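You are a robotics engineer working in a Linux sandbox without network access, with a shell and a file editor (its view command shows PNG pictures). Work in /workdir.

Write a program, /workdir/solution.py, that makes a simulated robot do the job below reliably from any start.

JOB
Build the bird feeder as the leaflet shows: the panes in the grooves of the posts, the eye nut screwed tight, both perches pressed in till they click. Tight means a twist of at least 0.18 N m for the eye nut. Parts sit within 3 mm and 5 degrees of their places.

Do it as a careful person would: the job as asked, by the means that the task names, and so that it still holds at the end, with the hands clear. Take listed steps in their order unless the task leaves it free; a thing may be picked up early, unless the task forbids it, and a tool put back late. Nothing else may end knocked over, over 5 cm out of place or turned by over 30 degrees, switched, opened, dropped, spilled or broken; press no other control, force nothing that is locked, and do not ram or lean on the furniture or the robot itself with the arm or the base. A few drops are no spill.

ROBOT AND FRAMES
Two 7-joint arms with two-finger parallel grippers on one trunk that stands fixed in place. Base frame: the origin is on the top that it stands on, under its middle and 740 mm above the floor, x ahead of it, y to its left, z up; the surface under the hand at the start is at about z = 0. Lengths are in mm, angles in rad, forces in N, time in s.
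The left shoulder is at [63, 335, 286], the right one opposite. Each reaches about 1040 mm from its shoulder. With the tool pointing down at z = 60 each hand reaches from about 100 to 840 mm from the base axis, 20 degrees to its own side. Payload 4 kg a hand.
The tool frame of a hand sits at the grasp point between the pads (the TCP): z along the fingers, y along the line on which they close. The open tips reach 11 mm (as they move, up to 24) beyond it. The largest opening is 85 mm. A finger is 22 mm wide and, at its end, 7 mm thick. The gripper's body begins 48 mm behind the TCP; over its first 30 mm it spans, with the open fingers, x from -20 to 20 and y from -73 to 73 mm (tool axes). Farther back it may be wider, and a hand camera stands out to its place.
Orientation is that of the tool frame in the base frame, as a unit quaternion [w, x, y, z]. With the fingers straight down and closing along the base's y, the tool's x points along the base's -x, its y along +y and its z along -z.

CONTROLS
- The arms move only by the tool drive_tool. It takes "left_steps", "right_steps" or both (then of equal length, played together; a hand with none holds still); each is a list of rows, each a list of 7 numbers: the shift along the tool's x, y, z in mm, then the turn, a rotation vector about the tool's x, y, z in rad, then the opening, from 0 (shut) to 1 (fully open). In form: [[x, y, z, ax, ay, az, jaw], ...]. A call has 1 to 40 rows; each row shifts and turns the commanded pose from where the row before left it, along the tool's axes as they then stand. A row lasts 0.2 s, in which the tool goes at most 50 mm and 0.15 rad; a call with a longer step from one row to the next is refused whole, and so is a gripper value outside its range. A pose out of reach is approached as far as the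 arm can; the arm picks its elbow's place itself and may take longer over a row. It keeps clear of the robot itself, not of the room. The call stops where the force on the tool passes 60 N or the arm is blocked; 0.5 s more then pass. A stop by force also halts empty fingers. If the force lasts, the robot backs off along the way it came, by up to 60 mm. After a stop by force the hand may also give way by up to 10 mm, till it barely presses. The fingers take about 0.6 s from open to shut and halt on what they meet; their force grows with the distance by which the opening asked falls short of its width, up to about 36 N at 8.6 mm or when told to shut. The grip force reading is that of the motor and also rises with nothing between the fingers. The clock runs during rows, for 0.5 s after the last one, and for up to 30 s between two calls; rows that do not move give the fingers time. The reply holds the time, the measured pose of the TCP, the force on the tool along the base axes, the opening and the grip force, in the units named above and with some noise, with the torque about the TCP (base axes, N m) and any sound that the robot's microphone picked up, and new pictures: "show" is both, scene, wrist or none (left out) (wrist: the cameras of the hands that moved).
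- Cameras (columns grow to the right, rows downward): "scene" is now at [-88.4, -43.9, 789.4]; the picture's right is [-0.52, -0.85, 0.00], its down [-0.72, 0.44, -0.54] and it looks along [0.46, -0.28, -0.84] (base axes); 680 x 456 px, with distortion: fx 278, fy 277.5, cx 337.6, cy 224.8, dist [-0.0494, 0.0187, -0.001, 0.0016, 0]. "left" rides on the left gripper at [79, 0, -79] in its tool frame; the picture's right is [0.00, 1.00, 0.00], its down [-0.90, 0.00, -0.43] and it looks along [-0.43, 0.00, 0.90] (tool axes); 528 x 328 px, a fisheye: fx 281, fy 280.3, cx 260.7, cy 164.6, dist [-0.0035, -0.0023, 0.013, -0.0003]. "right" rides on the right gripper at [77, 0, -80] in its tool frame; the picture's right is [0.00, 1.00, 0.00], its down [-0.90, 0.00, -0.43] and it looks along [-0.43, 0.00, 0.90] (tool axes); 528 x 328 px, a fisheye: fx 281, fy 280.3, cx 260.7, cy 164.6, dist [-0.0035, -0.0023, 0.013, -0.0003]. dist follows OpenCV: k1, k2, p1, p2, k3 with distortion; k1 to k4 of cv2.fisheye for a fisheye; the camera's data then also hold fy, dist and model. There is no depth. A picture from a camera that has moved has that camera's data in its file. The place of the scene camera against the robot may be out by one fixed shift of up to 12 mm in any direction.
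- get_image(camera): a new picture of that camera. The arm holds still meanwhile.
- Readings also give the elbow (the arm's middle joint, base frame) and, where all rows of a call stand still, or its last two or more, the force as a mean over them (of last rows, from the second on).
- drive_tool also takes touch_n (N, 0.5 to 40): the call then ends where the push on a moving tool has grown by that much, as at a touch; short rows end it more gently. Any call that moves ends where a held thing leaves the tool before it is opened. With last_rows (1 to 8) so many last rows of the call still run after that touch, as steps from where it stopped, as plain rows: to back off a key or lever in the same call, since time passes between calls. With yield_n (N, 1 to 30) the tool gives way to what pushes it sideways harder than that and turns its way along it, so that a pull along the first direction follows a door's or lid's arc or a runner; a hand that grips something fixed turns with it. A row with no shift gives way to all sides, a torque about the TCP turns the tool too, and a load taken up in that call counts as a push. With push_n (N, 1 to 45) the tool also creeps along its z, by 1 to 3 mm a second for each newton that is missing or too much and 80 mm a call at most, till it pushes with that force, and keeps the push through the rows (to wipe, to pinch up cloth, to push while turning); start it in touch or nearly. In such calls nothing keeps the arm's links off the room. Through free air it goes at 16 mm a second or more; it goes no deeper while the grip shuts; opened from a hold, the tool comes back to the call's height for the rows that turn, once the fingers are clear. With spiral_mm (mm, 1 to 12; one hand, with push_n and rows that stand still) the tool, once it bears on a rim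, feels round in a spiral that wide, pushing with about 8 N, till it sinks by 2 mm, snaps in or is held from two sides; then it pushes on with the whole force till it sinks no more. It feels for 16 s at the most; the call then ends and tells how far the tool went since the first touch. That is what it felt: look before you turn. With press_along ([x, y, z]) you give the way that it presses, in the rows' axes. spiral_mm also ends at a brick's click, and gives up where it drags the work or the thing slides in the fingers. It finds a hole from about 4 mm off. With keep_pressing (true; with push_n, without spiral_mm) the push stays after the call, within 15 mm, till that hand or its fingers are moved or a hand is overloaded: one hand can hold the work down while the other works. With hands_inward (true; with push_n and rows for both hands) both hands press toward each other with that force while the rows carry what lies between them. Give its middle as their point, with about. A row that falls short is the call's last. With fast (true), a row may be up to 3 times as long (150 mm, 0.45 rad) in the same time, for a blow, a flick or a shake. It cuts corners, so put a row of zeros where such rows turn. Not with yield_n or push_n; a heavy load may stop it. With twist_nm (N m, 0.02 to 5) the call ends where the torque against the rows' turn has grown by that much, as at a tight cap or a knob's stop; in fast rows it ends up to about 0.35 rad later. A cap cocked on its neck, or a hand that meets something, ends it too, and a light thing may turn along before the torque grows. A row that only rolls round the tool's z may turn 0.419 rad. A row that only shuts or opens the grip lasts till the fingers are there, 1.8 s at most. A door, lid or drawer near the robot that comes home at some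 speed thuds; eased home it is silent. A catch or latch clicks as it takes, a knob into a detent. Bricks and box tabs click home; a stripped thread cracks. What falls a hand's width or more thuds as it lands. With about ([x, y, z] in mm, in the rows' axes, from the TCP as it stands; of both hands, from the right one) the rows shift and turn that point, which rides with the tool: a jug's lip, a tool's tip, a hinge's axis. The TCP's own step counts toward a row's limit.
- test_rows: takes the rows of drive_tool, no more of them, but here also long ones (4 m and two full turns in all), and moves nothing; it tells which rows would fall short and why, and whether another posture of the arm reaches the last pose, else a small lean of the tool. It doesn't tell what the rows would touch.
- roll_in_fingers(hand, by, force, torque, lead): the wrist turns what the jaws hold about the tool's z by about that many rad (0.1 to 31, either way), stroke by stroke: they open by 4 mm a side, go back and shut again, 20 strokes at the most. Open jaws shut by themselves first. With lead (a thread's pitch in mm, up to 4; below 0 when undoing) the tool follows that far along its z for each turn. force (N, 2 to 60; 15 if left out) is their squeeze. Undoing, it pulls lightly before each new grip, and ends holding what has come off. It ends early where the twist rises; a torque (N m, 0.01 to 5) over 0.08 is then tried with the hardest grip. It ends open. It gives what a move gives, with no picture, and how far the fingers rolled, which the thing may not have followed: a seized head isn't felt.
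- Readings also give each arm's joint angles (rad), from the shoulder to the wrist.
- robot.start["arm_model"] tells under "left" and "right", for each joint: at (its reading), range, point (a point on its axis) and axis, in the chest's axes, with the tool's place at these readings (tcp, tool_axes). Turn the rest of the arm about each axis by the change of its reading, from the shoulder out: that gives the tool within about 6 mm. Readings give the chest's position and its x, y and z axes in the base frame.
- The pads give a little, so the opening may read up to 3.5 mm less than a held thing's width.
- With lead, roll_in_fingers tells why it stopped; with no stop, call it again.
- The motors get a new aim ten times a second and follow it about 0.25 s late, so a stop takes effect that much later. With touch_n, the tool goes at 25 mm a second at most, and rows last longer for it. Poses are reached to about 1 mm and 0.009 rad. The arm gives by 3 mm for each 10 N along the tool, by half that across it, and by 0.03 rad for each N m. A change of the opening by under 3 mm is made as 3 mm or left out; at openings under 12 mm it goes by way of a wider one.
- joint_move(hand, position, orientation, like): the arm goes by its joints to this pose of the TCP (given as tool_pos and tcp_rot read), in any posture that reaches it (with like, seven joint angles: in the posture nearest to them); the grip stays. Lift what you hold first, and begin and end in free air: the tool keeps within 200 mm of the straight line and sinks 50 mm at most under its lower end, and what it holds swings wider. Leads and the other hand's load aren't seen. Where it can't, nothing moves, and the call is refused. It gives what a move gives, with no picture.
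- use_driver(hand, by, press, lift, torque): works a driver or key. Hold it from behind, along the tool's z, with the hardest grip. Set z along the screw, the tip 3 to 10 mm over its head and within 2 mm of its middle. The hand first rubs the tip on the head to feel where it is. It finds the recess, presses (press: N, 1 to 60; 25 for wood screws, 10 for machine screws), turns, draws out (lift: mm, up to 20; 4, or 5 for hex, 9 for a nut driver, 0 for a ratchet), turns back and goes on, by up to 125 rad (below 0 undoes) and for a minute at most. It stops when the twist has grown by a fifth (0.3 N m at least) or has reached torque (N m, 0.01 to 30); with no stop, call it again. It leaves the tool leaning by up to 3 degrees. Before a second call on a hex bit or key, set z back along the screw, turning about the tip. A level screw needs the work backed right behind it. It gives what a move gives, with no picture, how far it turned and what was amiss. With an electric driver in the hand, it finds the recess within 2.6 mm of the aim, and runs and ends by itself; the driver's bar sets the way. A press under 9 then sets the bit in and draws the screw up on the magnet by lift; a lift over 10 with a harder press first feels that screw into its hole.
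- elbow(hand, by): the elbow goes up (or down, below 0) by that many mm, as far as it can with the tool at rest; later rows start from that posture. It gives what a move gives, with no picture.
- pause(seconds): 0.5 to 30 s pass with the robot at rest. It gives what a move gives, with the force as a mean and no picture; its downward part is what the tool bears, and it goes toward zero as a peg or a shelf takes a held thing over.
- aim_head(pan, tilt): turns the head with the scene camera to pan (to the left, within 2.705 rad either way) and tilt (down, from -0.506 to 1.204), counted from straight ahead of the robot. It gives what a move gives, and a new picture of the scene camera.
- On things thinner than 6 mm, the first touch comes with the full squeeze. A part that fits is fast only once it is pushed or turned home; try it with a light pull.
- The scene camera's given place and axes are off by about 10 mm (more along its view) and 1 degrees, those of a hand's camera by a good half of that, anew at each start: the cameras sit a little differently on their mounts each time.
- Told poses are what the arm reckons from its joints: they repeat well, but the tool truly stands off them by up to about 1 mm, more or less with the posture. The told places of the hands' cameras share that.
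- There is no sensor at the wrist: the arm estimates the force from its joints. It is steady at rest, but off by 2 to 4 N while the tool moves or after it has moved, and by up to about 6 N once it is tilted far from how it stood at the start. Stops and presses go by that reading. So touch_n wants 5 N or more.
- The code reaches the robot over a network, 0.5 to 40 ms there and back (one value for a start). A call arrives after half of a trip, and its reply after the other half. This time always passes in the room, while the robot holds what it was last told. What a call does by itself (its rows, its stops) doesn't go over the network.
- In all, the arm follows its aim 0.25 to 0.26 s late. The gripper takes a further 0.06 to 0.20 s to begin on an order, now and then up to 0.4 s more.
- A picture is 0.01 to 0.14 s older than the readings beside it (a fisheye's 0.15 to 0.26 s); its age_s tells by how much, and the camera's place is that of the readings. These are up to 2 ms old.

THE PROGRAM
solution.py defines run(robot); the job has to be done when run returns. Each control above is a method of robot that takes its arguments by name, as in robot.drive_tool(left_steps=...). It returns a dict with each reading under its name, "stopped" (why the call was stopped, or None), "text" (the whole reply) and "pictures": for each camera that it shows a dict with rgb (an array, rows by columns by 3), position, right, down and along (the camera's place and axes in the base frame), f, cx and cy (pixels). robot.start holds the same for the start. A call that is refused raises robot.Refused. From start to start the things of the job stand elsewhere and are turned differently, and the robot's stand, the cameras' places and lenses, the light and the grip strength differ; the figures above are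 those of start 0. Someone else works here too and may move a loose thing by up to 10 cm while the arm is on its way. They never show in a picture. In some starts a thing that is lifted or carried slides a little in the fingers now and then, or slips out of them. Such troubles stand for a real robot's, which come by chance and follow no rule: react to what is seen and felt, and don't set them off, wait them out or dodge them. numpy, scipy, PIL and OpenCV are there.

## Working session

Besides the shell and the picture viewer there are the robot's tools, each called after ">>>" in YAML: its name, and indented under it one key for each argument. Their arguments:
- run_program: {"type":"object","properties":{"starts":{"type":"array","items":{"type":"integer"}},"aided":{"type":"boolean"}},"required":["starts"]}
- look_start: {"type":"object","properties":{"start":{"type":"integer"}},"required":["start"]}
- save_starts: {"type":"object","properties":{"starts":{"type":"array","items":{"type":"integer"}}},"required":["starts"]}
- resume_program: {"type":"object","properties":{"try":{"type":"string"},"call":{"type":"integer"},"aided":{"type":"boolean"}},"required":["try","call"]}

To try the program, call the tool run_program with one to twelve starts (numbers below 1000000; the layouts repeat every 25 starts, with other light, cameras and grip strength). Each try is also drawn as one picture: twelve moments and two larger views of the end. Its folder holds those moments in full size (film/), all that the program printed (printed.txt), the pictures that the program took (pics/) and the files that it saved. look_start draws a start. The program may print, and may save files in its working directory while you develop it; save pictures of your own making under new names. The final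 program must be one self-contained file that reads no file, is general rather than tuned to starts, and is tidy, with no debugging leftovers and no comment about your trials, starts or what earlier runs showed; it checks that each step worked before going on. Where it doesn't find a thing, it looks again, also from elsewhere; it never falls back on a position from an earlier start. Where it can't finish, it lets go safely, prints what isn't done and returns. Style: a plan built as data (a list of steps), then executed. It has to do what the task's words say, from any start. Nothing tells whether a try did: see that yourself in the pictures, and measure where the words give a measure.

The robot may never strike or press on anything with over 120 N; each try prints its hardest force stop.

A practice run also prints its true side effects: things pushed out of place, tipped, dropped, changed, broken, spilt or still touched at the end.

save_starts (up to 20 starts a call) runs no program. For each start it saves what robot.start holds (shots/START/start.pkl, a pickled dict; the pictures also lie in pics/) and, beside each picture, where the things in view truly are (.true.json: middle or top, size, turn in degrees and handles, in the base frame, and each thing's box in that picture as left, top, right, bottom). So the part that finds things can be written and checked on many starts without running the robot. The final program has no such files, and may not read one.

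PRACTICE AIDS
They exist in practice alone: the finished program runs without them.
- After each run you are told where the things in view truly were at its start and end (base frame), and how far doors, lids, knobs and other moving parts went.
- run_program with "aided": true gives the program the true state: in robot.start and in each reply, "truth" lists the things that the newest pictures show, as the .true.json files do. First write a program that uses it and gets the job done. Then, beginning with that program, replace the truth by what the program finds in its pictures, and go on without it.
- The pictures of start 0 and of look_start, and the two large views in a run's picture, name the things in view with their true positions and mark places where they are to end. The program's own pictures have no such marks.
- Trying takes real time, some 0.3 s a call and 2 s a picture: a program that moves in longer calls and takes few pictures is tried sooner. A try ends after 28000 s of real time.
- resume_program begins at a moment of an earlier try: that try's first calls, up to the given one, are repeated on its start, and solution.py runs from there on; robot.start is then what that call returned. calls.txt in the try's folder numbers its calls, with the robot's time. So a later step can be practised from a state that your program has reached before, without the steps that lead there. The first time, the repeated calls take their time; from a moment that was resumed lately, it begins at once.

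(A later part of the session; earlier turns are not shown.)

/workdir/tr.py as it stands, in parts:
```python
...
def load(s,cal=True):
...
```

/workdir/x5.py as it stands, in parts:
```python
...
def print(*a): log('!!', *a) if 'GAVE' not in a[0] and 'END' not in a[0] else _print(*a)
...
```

```bash
cd /workdir && cmp solution.py old/final_ctx14a.py && echo same && wc solution.py && ls -d runs/058* && ls runs/058_start200 runs/058_start200/film
```

```text
same
  2514  16076 124891 solution.py
runs/058_start200
runs/058_start201
runs/058_start202
runs/058_start203
runs/058_start204
runs/058_start205
runs/058_start206
runs/058_start207
runs/058_start208
runs/058_start209
runs/058_start200:
calls.txt
film
film.png
pics
printed.txt
solution.py

runs/058_start200/film:
00_0s.png
01_38s.png
02_78s.png
03_112s.png
04_159s.png
05_231s.png
06_320s.png
07_442s.png
08_609s.png
09_717s.png
10_842s.png
11_967s.png
```

View /workdir/runs/058_start200/film.png

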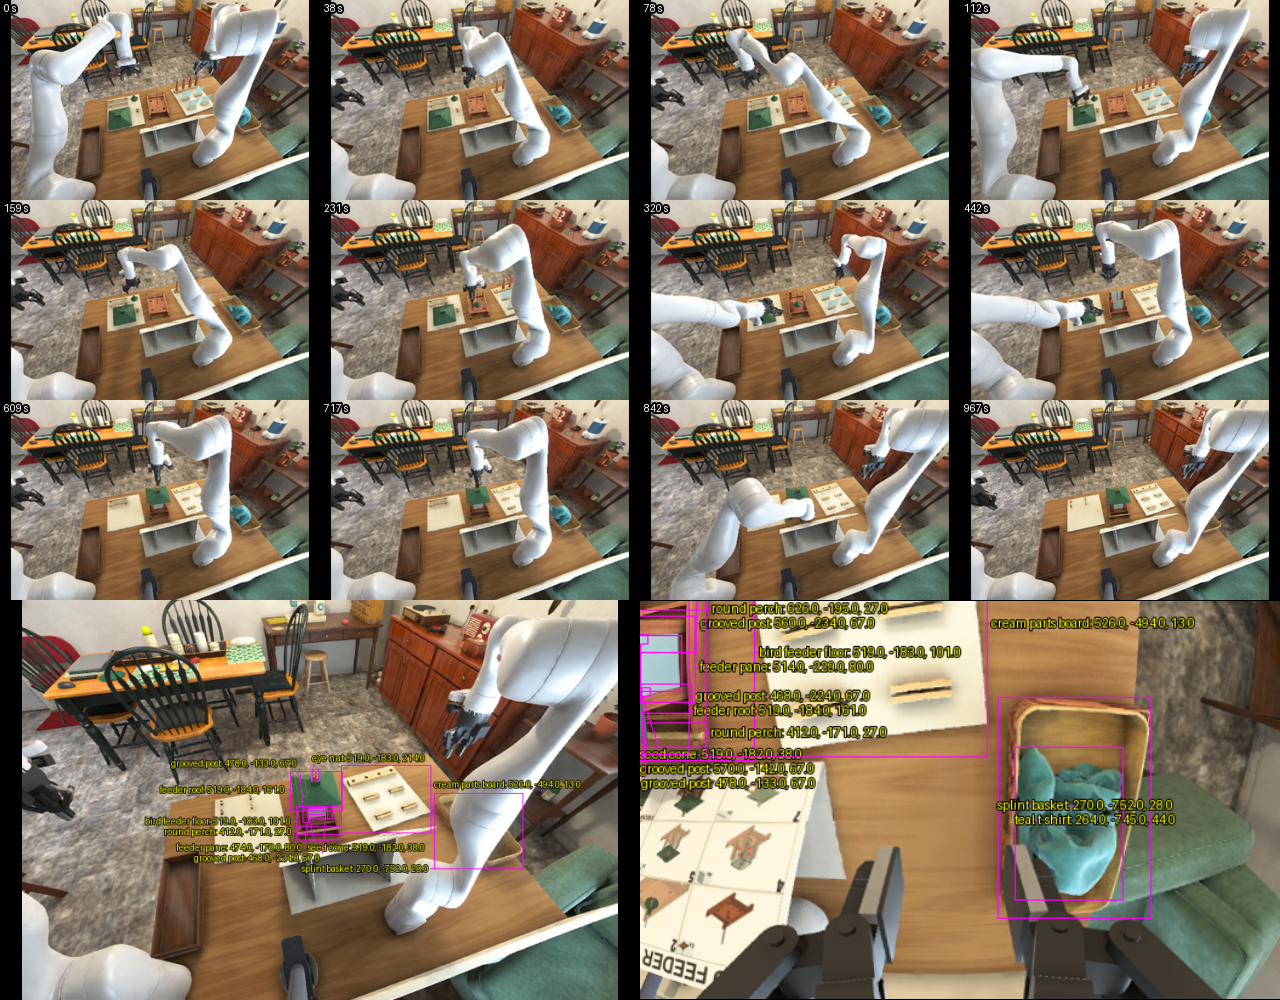

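```bash
cd /workdir && for d in runs/058*; do echo == $d; cat $d/printed.txt | cut -c1-200; done
```

```text
== runs/058_start200
set the seed cone over the rod: the fingers missed the seed cone
set the roof on: the roof is not where it was seen
The eye nut took a twist of 0.69 N m.
The bird feeder is built.
== runs/058_start201
The eye nut took a twist of 0.40 N m.
lay perch 1 in its notches: the perch does not seem to sit as it should
The bird feeder is built.
== runs/058_start202
The eye nut took a twist of 0.47 N m.
The bird feeder is built.
== runs/058_start203
set the seed cone over the rod: the part slipped out of the fingers
slide pane 1 into its grooves: the part slipped out of the fingers
The eye nut took a twist of 0.36 N m.
lay perch 1 in its notches: the perch does not seem to sit as it should
The bird feeder is built.
== runs/058_start204
The eye nut took a twist of 0.44 N m.
The bird feeder is built.
== runs/058_start205
set the seed cone over the rod: the part slipped out of the fingers
screw the eye nut tight: the eye nut binds before it is down
The eye nut took a twist of 0.46 N m.
The bird feeder is built.
== runs/058_start206
The eye nut took a twist of 0.35 N m.
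The bird feeder is built.
== runs/058_start207
The eye nut took a twist of 0.38 N m.
The bird feeder is built.
== runs/058_start208
set post 2 in its socket: the part slipped out of the fingers
set post 3 in its socket: the part slipped out of the fingers
set post 3 in its socket: the part slipped out of the fingers
set post 3 in its socket: the fingers missed the post
The eye nut took a twist of 0.34 N m.
The bird feeder is built.
== runs/058_start209
The eye nut took a twist of 0.44 N m.
The bird feeder is built.
```

```bash
cd /workdir && for d in runs/058_start200 runs/058_start203; do ls $d/pics | grep png | tail -30 | tr '\n' ' '; echo; ls $d/pics | wc -l; done; cat runs/058_start200/pics/$(ls runs/058_start200/pics | grep json | tail -1); tail -30 runs/058_start200/calls.txt | cut -c1-200
```

```text
277_right.png 278_left.png 287_right.png 288_left.png 292_right.png 294_right.png 296_right.png 299_right.png 302_right.png 304_right.png 306_right.png 308_right.png 310_right.png 313_right.png 316_right.png 322_right.png 331_right.png 334_right.png 340_right.png 348_right.png 438_right.png 443_left.png 450_left.png 452_left.png 460_right.png 473_right.png 478_left.png 485_left.png 492_right.png 511_right.png 
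206
289_right.png 296_right.png 297_left.png 299_right.png 300_left.png 307_right.png 308_left.png 313_right.png 319_right.png 321_right.png 330_right.png 333_right.png 339_right.png 347_right.png 463_right.png 468_left.png 475_left.png 483_right.png 486_right.png 488_right.png 490_right.png 493_right.png 497_right.png 501_right.png 519_right.png 525_left.png 534_left.png 536_left.png 543_right.png 555_right.png 
222
{"position": [679.3, -195.4, 320.3], "right": [-0.0022, -1.0, -0.0006], "down": [-0.9028, 0.0016, 0.4301], "along": [-0.4301, 0.0015, -0.9028], "f": 281.0, "cx": 260.7, "cy": 164.6, "fy": 280.3, "dist": [-0.0035, -0.0023, 0.013, -0.0003], "model": "fisheye", "age_s": 0.211}429 905.6 s drive_tool
430 909.8 s drive_tool
431 911.9 s drive_tool
432 912.6 s drive_tool
433 914.2 s drive_tool
434 916.3 s drive_tool
435 917.2 s drive_tool
436 918.5 s drive_tool
437 923.2 s drive_tool
438 926.4 s drive_tool
439 927.1 s drive_tool
440 928.6 s drive_tool
441 931.6 s drive_tool
442 935.6 s drive_tool
443 936.9 s elbow
444 939.6 s drive_tool
445 942.5 s drive_tool
446 943.4 s drive_tool
447 944.5 s drive_tool
448 945.5 s drive_tool
449 946.6 s drive_tool
450 948.1 s drive_tool
451 949.4 s drive_tool
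452 950.5 s drive_tool
453 955.3 s drive_tool
454 958.0 s drive_tool
455 959.7 s drive_tool
456 962.9 s drive_tool
457 963.6 s drive_tool
458 966.8 s drive_tool
```

```bash
cd /workdir && cat src/80_plan.py
```

```text
# ---------------------------------------------------------------- the plan

PLAN = [
    ("move the left hand aside", Bench.park),
    ("find the floor", calibrate),
    ("find the other parts", find_parts),
    ("learn where the left hand's camera sits", calibrate_left),
    ("bring the floor within easy reach", draw_in),
    ("set the seed cone over the rod", install, CONES, 1),
    *((f"set post {count} in its socket", install, POSTS, count) for count in (1, 2, 3, 4)),
    *((f"slide pane {count} into its grooves", install, PANES, count) for count in (1, 2, 3, 4)),
    ("set the roof on", install, ROOFS, 1),
    ("start the eye nut on the rod", install, NUTS, 1),
    ("screw the eye nut tight", tighten),
    ("lay perch 1 in its notches", install, PERCHES, 1),
    ("press perch 1 in", click_in, 1),
    ("lay perch 2 in its notches", install, PERCHES, 2),
    ("press perch 2 in", click_in, 2),
]
PATIENCE = 14       # with the troubles of one step


def carry_out(bench, title, action, *arguments):
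    patience = PATIENCE
    while patience > 0:
        try:
            action(bench, *arguments)
            return True
        except Trouble as trouble:
            print(f"{title}: {trouble}")
            patience, bench.shaken = patience - trouble.weight, True
            if isinstance(trouble, Dropped) and bench.load:
                bench.things()
                bench.load.lost, bench.load, bench.arm.opening = True, None, bench.grip.opening
    return False


def run(robot):
    bench = Bench(robot)
    undone = list(PLAN)
    while undone and carry_out(bench, *undone[0]):
        undone.pop(0)
    carry_out(bench, "set down what the hand holds", empty_hand)
    carry_out(bench, "take the hands away", withdraw)
    print("Not done: " + "; ".join(title for title, *_ in undone) if undone else "The bird feeder is built.")
```

```bash
cd /workdir && cat > mont.py <<'E'
import glob,sys
from PIL import Image, ImageDraw
rows=[]
for d in sorted(glob.glob('runs/058*')):
    L=sorted(glob.glob(d+'/pics/*_left.png'))
    R=sorted(glob.glob(d+'/pics/*_right.png'))
    rows.append((d[-3:],[L[-2],R[-1]]))
W,H=528,328
im=Image.new('RGB',(W*4,H*5))
for i,(n,ps) in enumerate(rows):
    for j,p in enumerate(ps):
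        a=Image.open(p).convert('RGB'); ImageDraw.Draw(a).text((4,4),n+' '+p.split('/')[-1],fill=(255,255,0))
        im.paste(a,(((i%2)*2+j)*W,(i//2)*H))
im.save('m_end.png')
E
python mont.py
```

```text
(no output)
```

View /workdir/m_end.png

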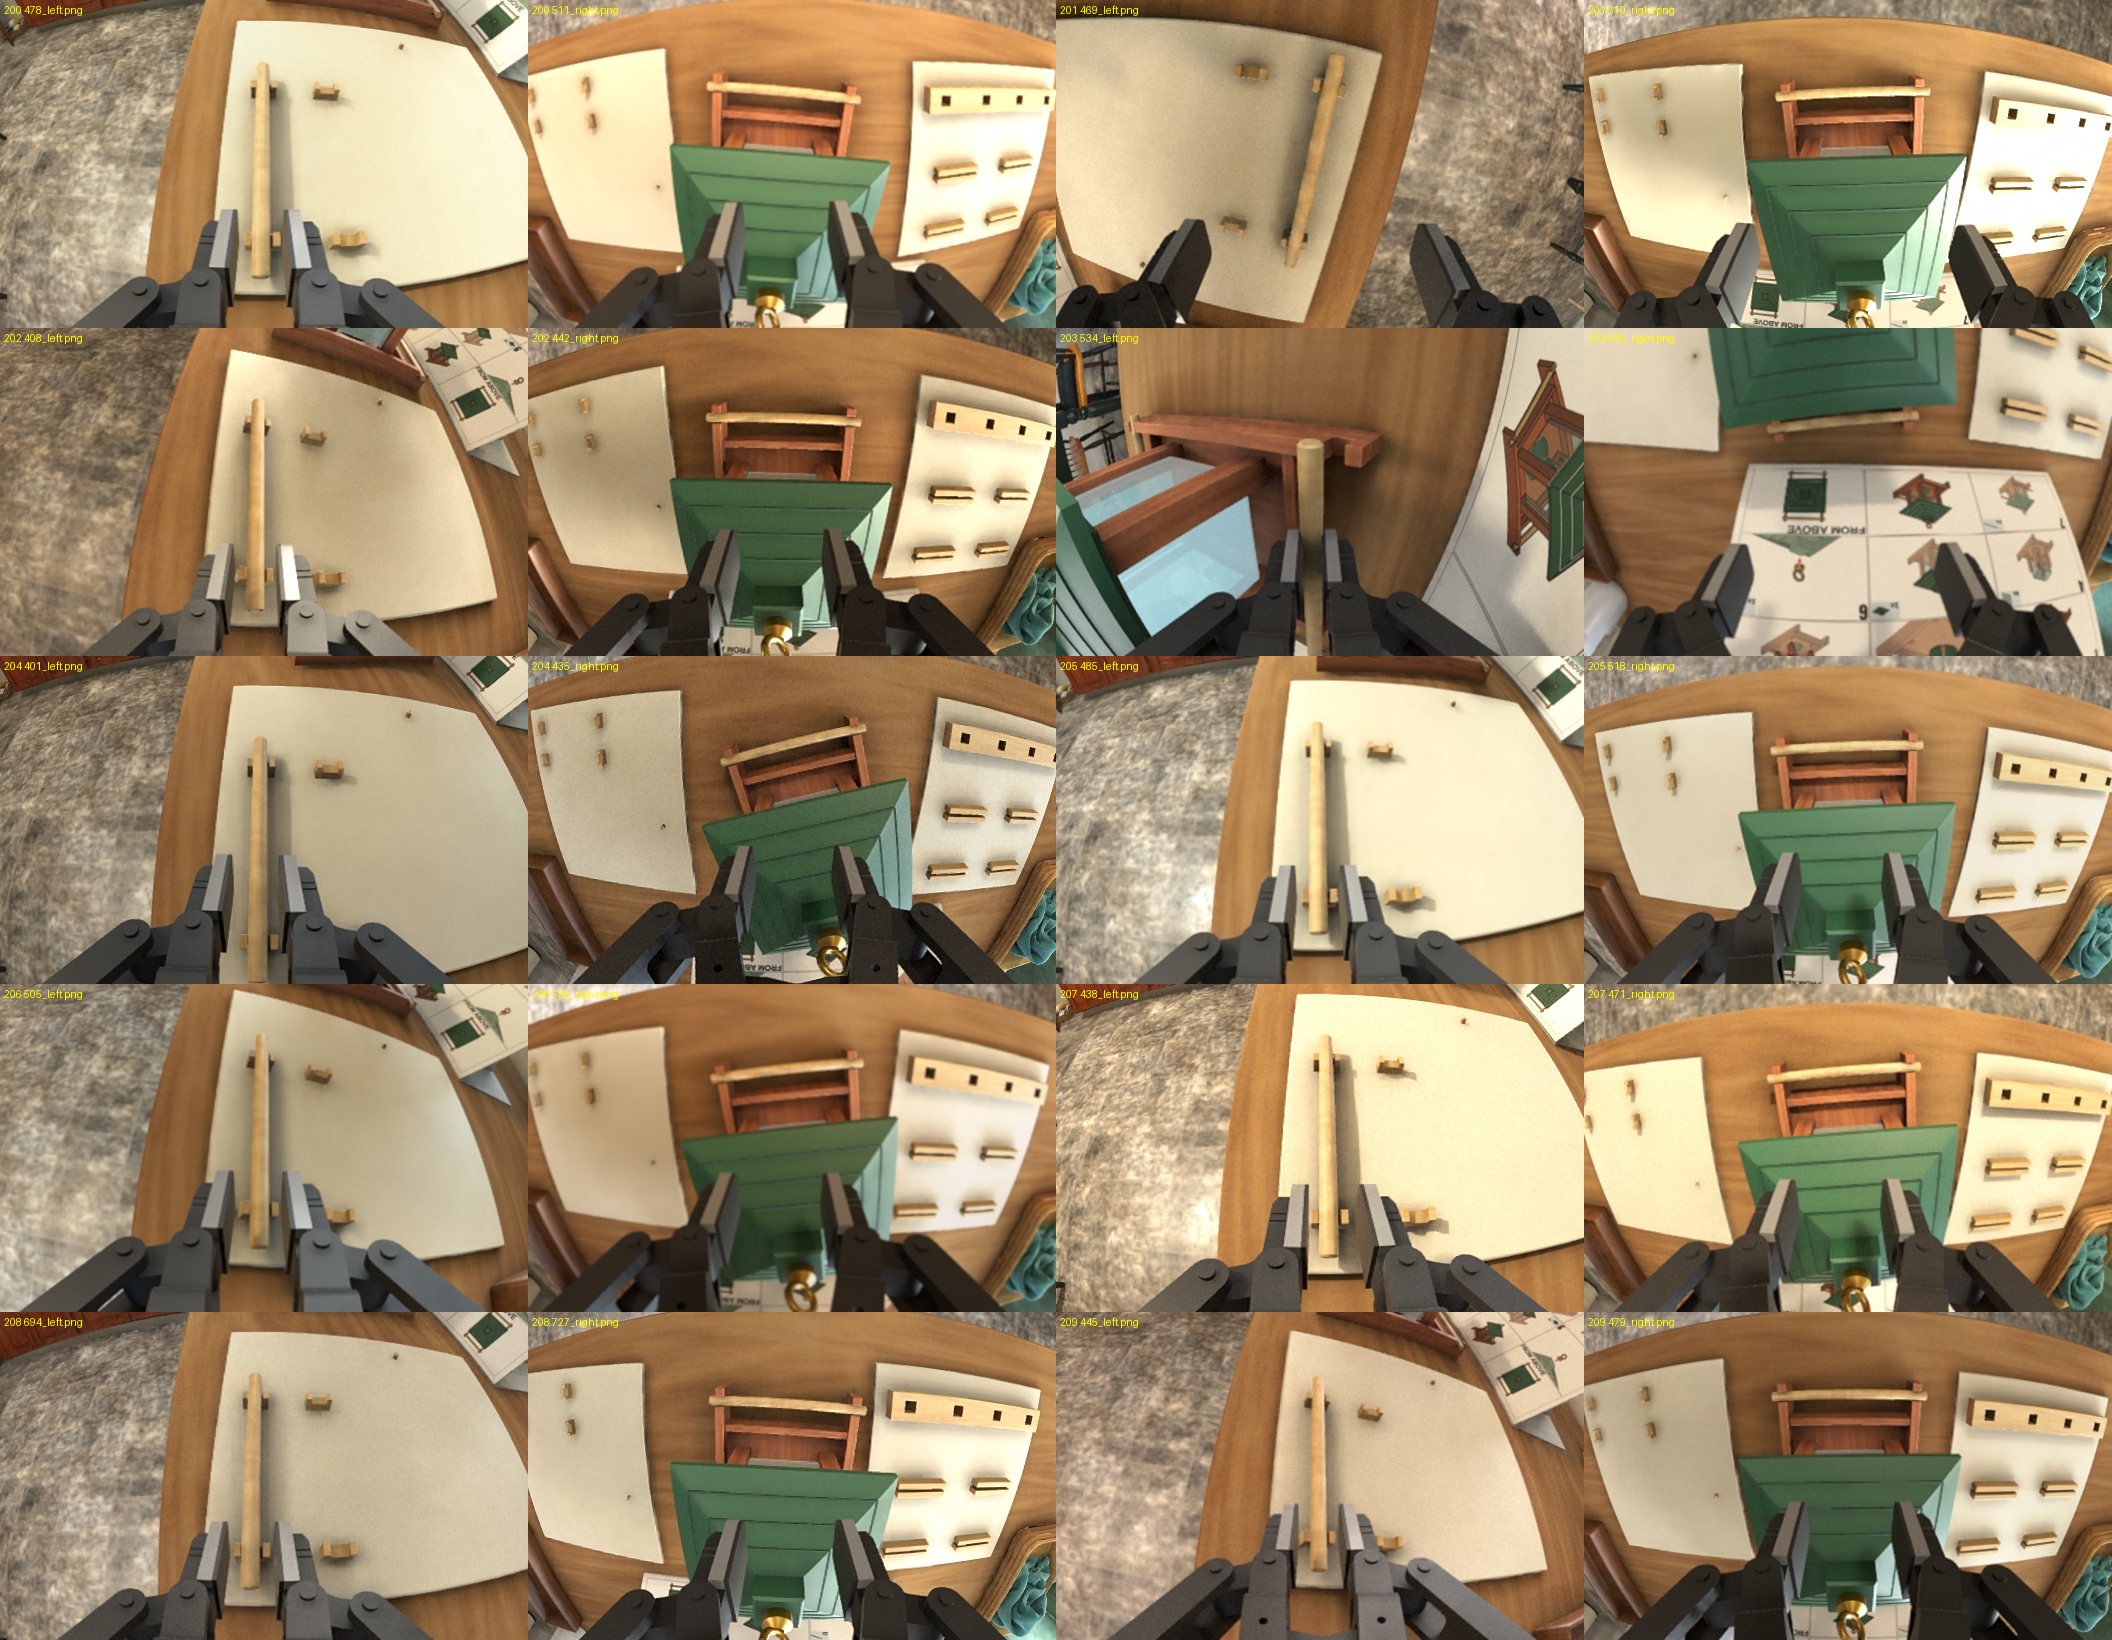

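```bash
cd /workdir && cat > mont2.py <<'E'
import glob,sys,json
import numpy as np
from PIL import Image, ImageDraw
rows=[]
for d in sorted(glob.glob('runs/058*')):
    P=sorted(glob.glob(d+'/pics/*.png'))
    # last left picture that looks sideways (the watching hand)
    last=None
    for i,p in enumerate(P):
        if p.endswith('_left.png'):
            j=json.load(open(p[:-4]+'.json'))
            if j['along'][2]>-0.8 and j['along'][1]<-0.5 and P[i-1].endswith('_right.png') and int(p.split('/')[-1][:3])-int(P[i-1].split('/')[-1][:3])==1: last=i
    print(d,[p.split('/')[-1] for p in P[last:last+6]])
    rows.append((d[-3:],[P[last],P[last+1]]))
W,H=528,328
im=Image.new('RGB',(W*4,H*5))
for i,(n,ps) in enumerate(rows):
    for j,p in enumerate(ps):
        a=Image.open(p).convert('RGB'); ImageDraw.Draw(a).text((4,4),n+' '+p.split('/')[-1],fill=(255,255,0))
        im.paste(a,(((i%2)*2+j)*W,(i//2)*H))
im.save('m_end2.png')
E
python mont2.py
```

```text
runs/058_start200 ['288_left.png', '292_right.png', '294_right.png', '296_right.png', '299_right.png', '302_right.png']
runs/058_start201 ['261_left.png', '266_right.png', '273_right.png', '281_right.png', '284_right.png', '291_right.png']
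runs/058_start202 ['243_left.png', '250_right.png', '256_right.png', '265_right.png', '268_right.png', '274_right.png']
runs/058_start203 ['308_left.png', '313_right.png', '319_right.png', '321_right.png', '330_right.png', '333_right.png']
runs/058_start204 ['239_left.png', '243_right.png', '250_right.png', '258_right.png', '262_right.png', '268_right.png']
runs/058_start205 ['280_left.png', '285_right.png', '291_right.png', '300_right.png', '304_right.png', '311_right.png']
runs/058_start206 ['250_left.png', '257_right.png', '263_right.png', '272_right.png', '275_right.png', '284_right.png']
runs/058_start207 ['248_left.png', '253_right.png', '259_right.png', '268_right.png', '272_right.png', '278_right.png']
runs/058_start208 ['514_left.png', '520_right.png', '526_right.png', '534_right.png', '537_right.png', '544_right.png']
runs/058_start209 ['241_left.png', '245_right.png', '252_right.png', '260_right.png', '264_right.png', '270_right.png']
```

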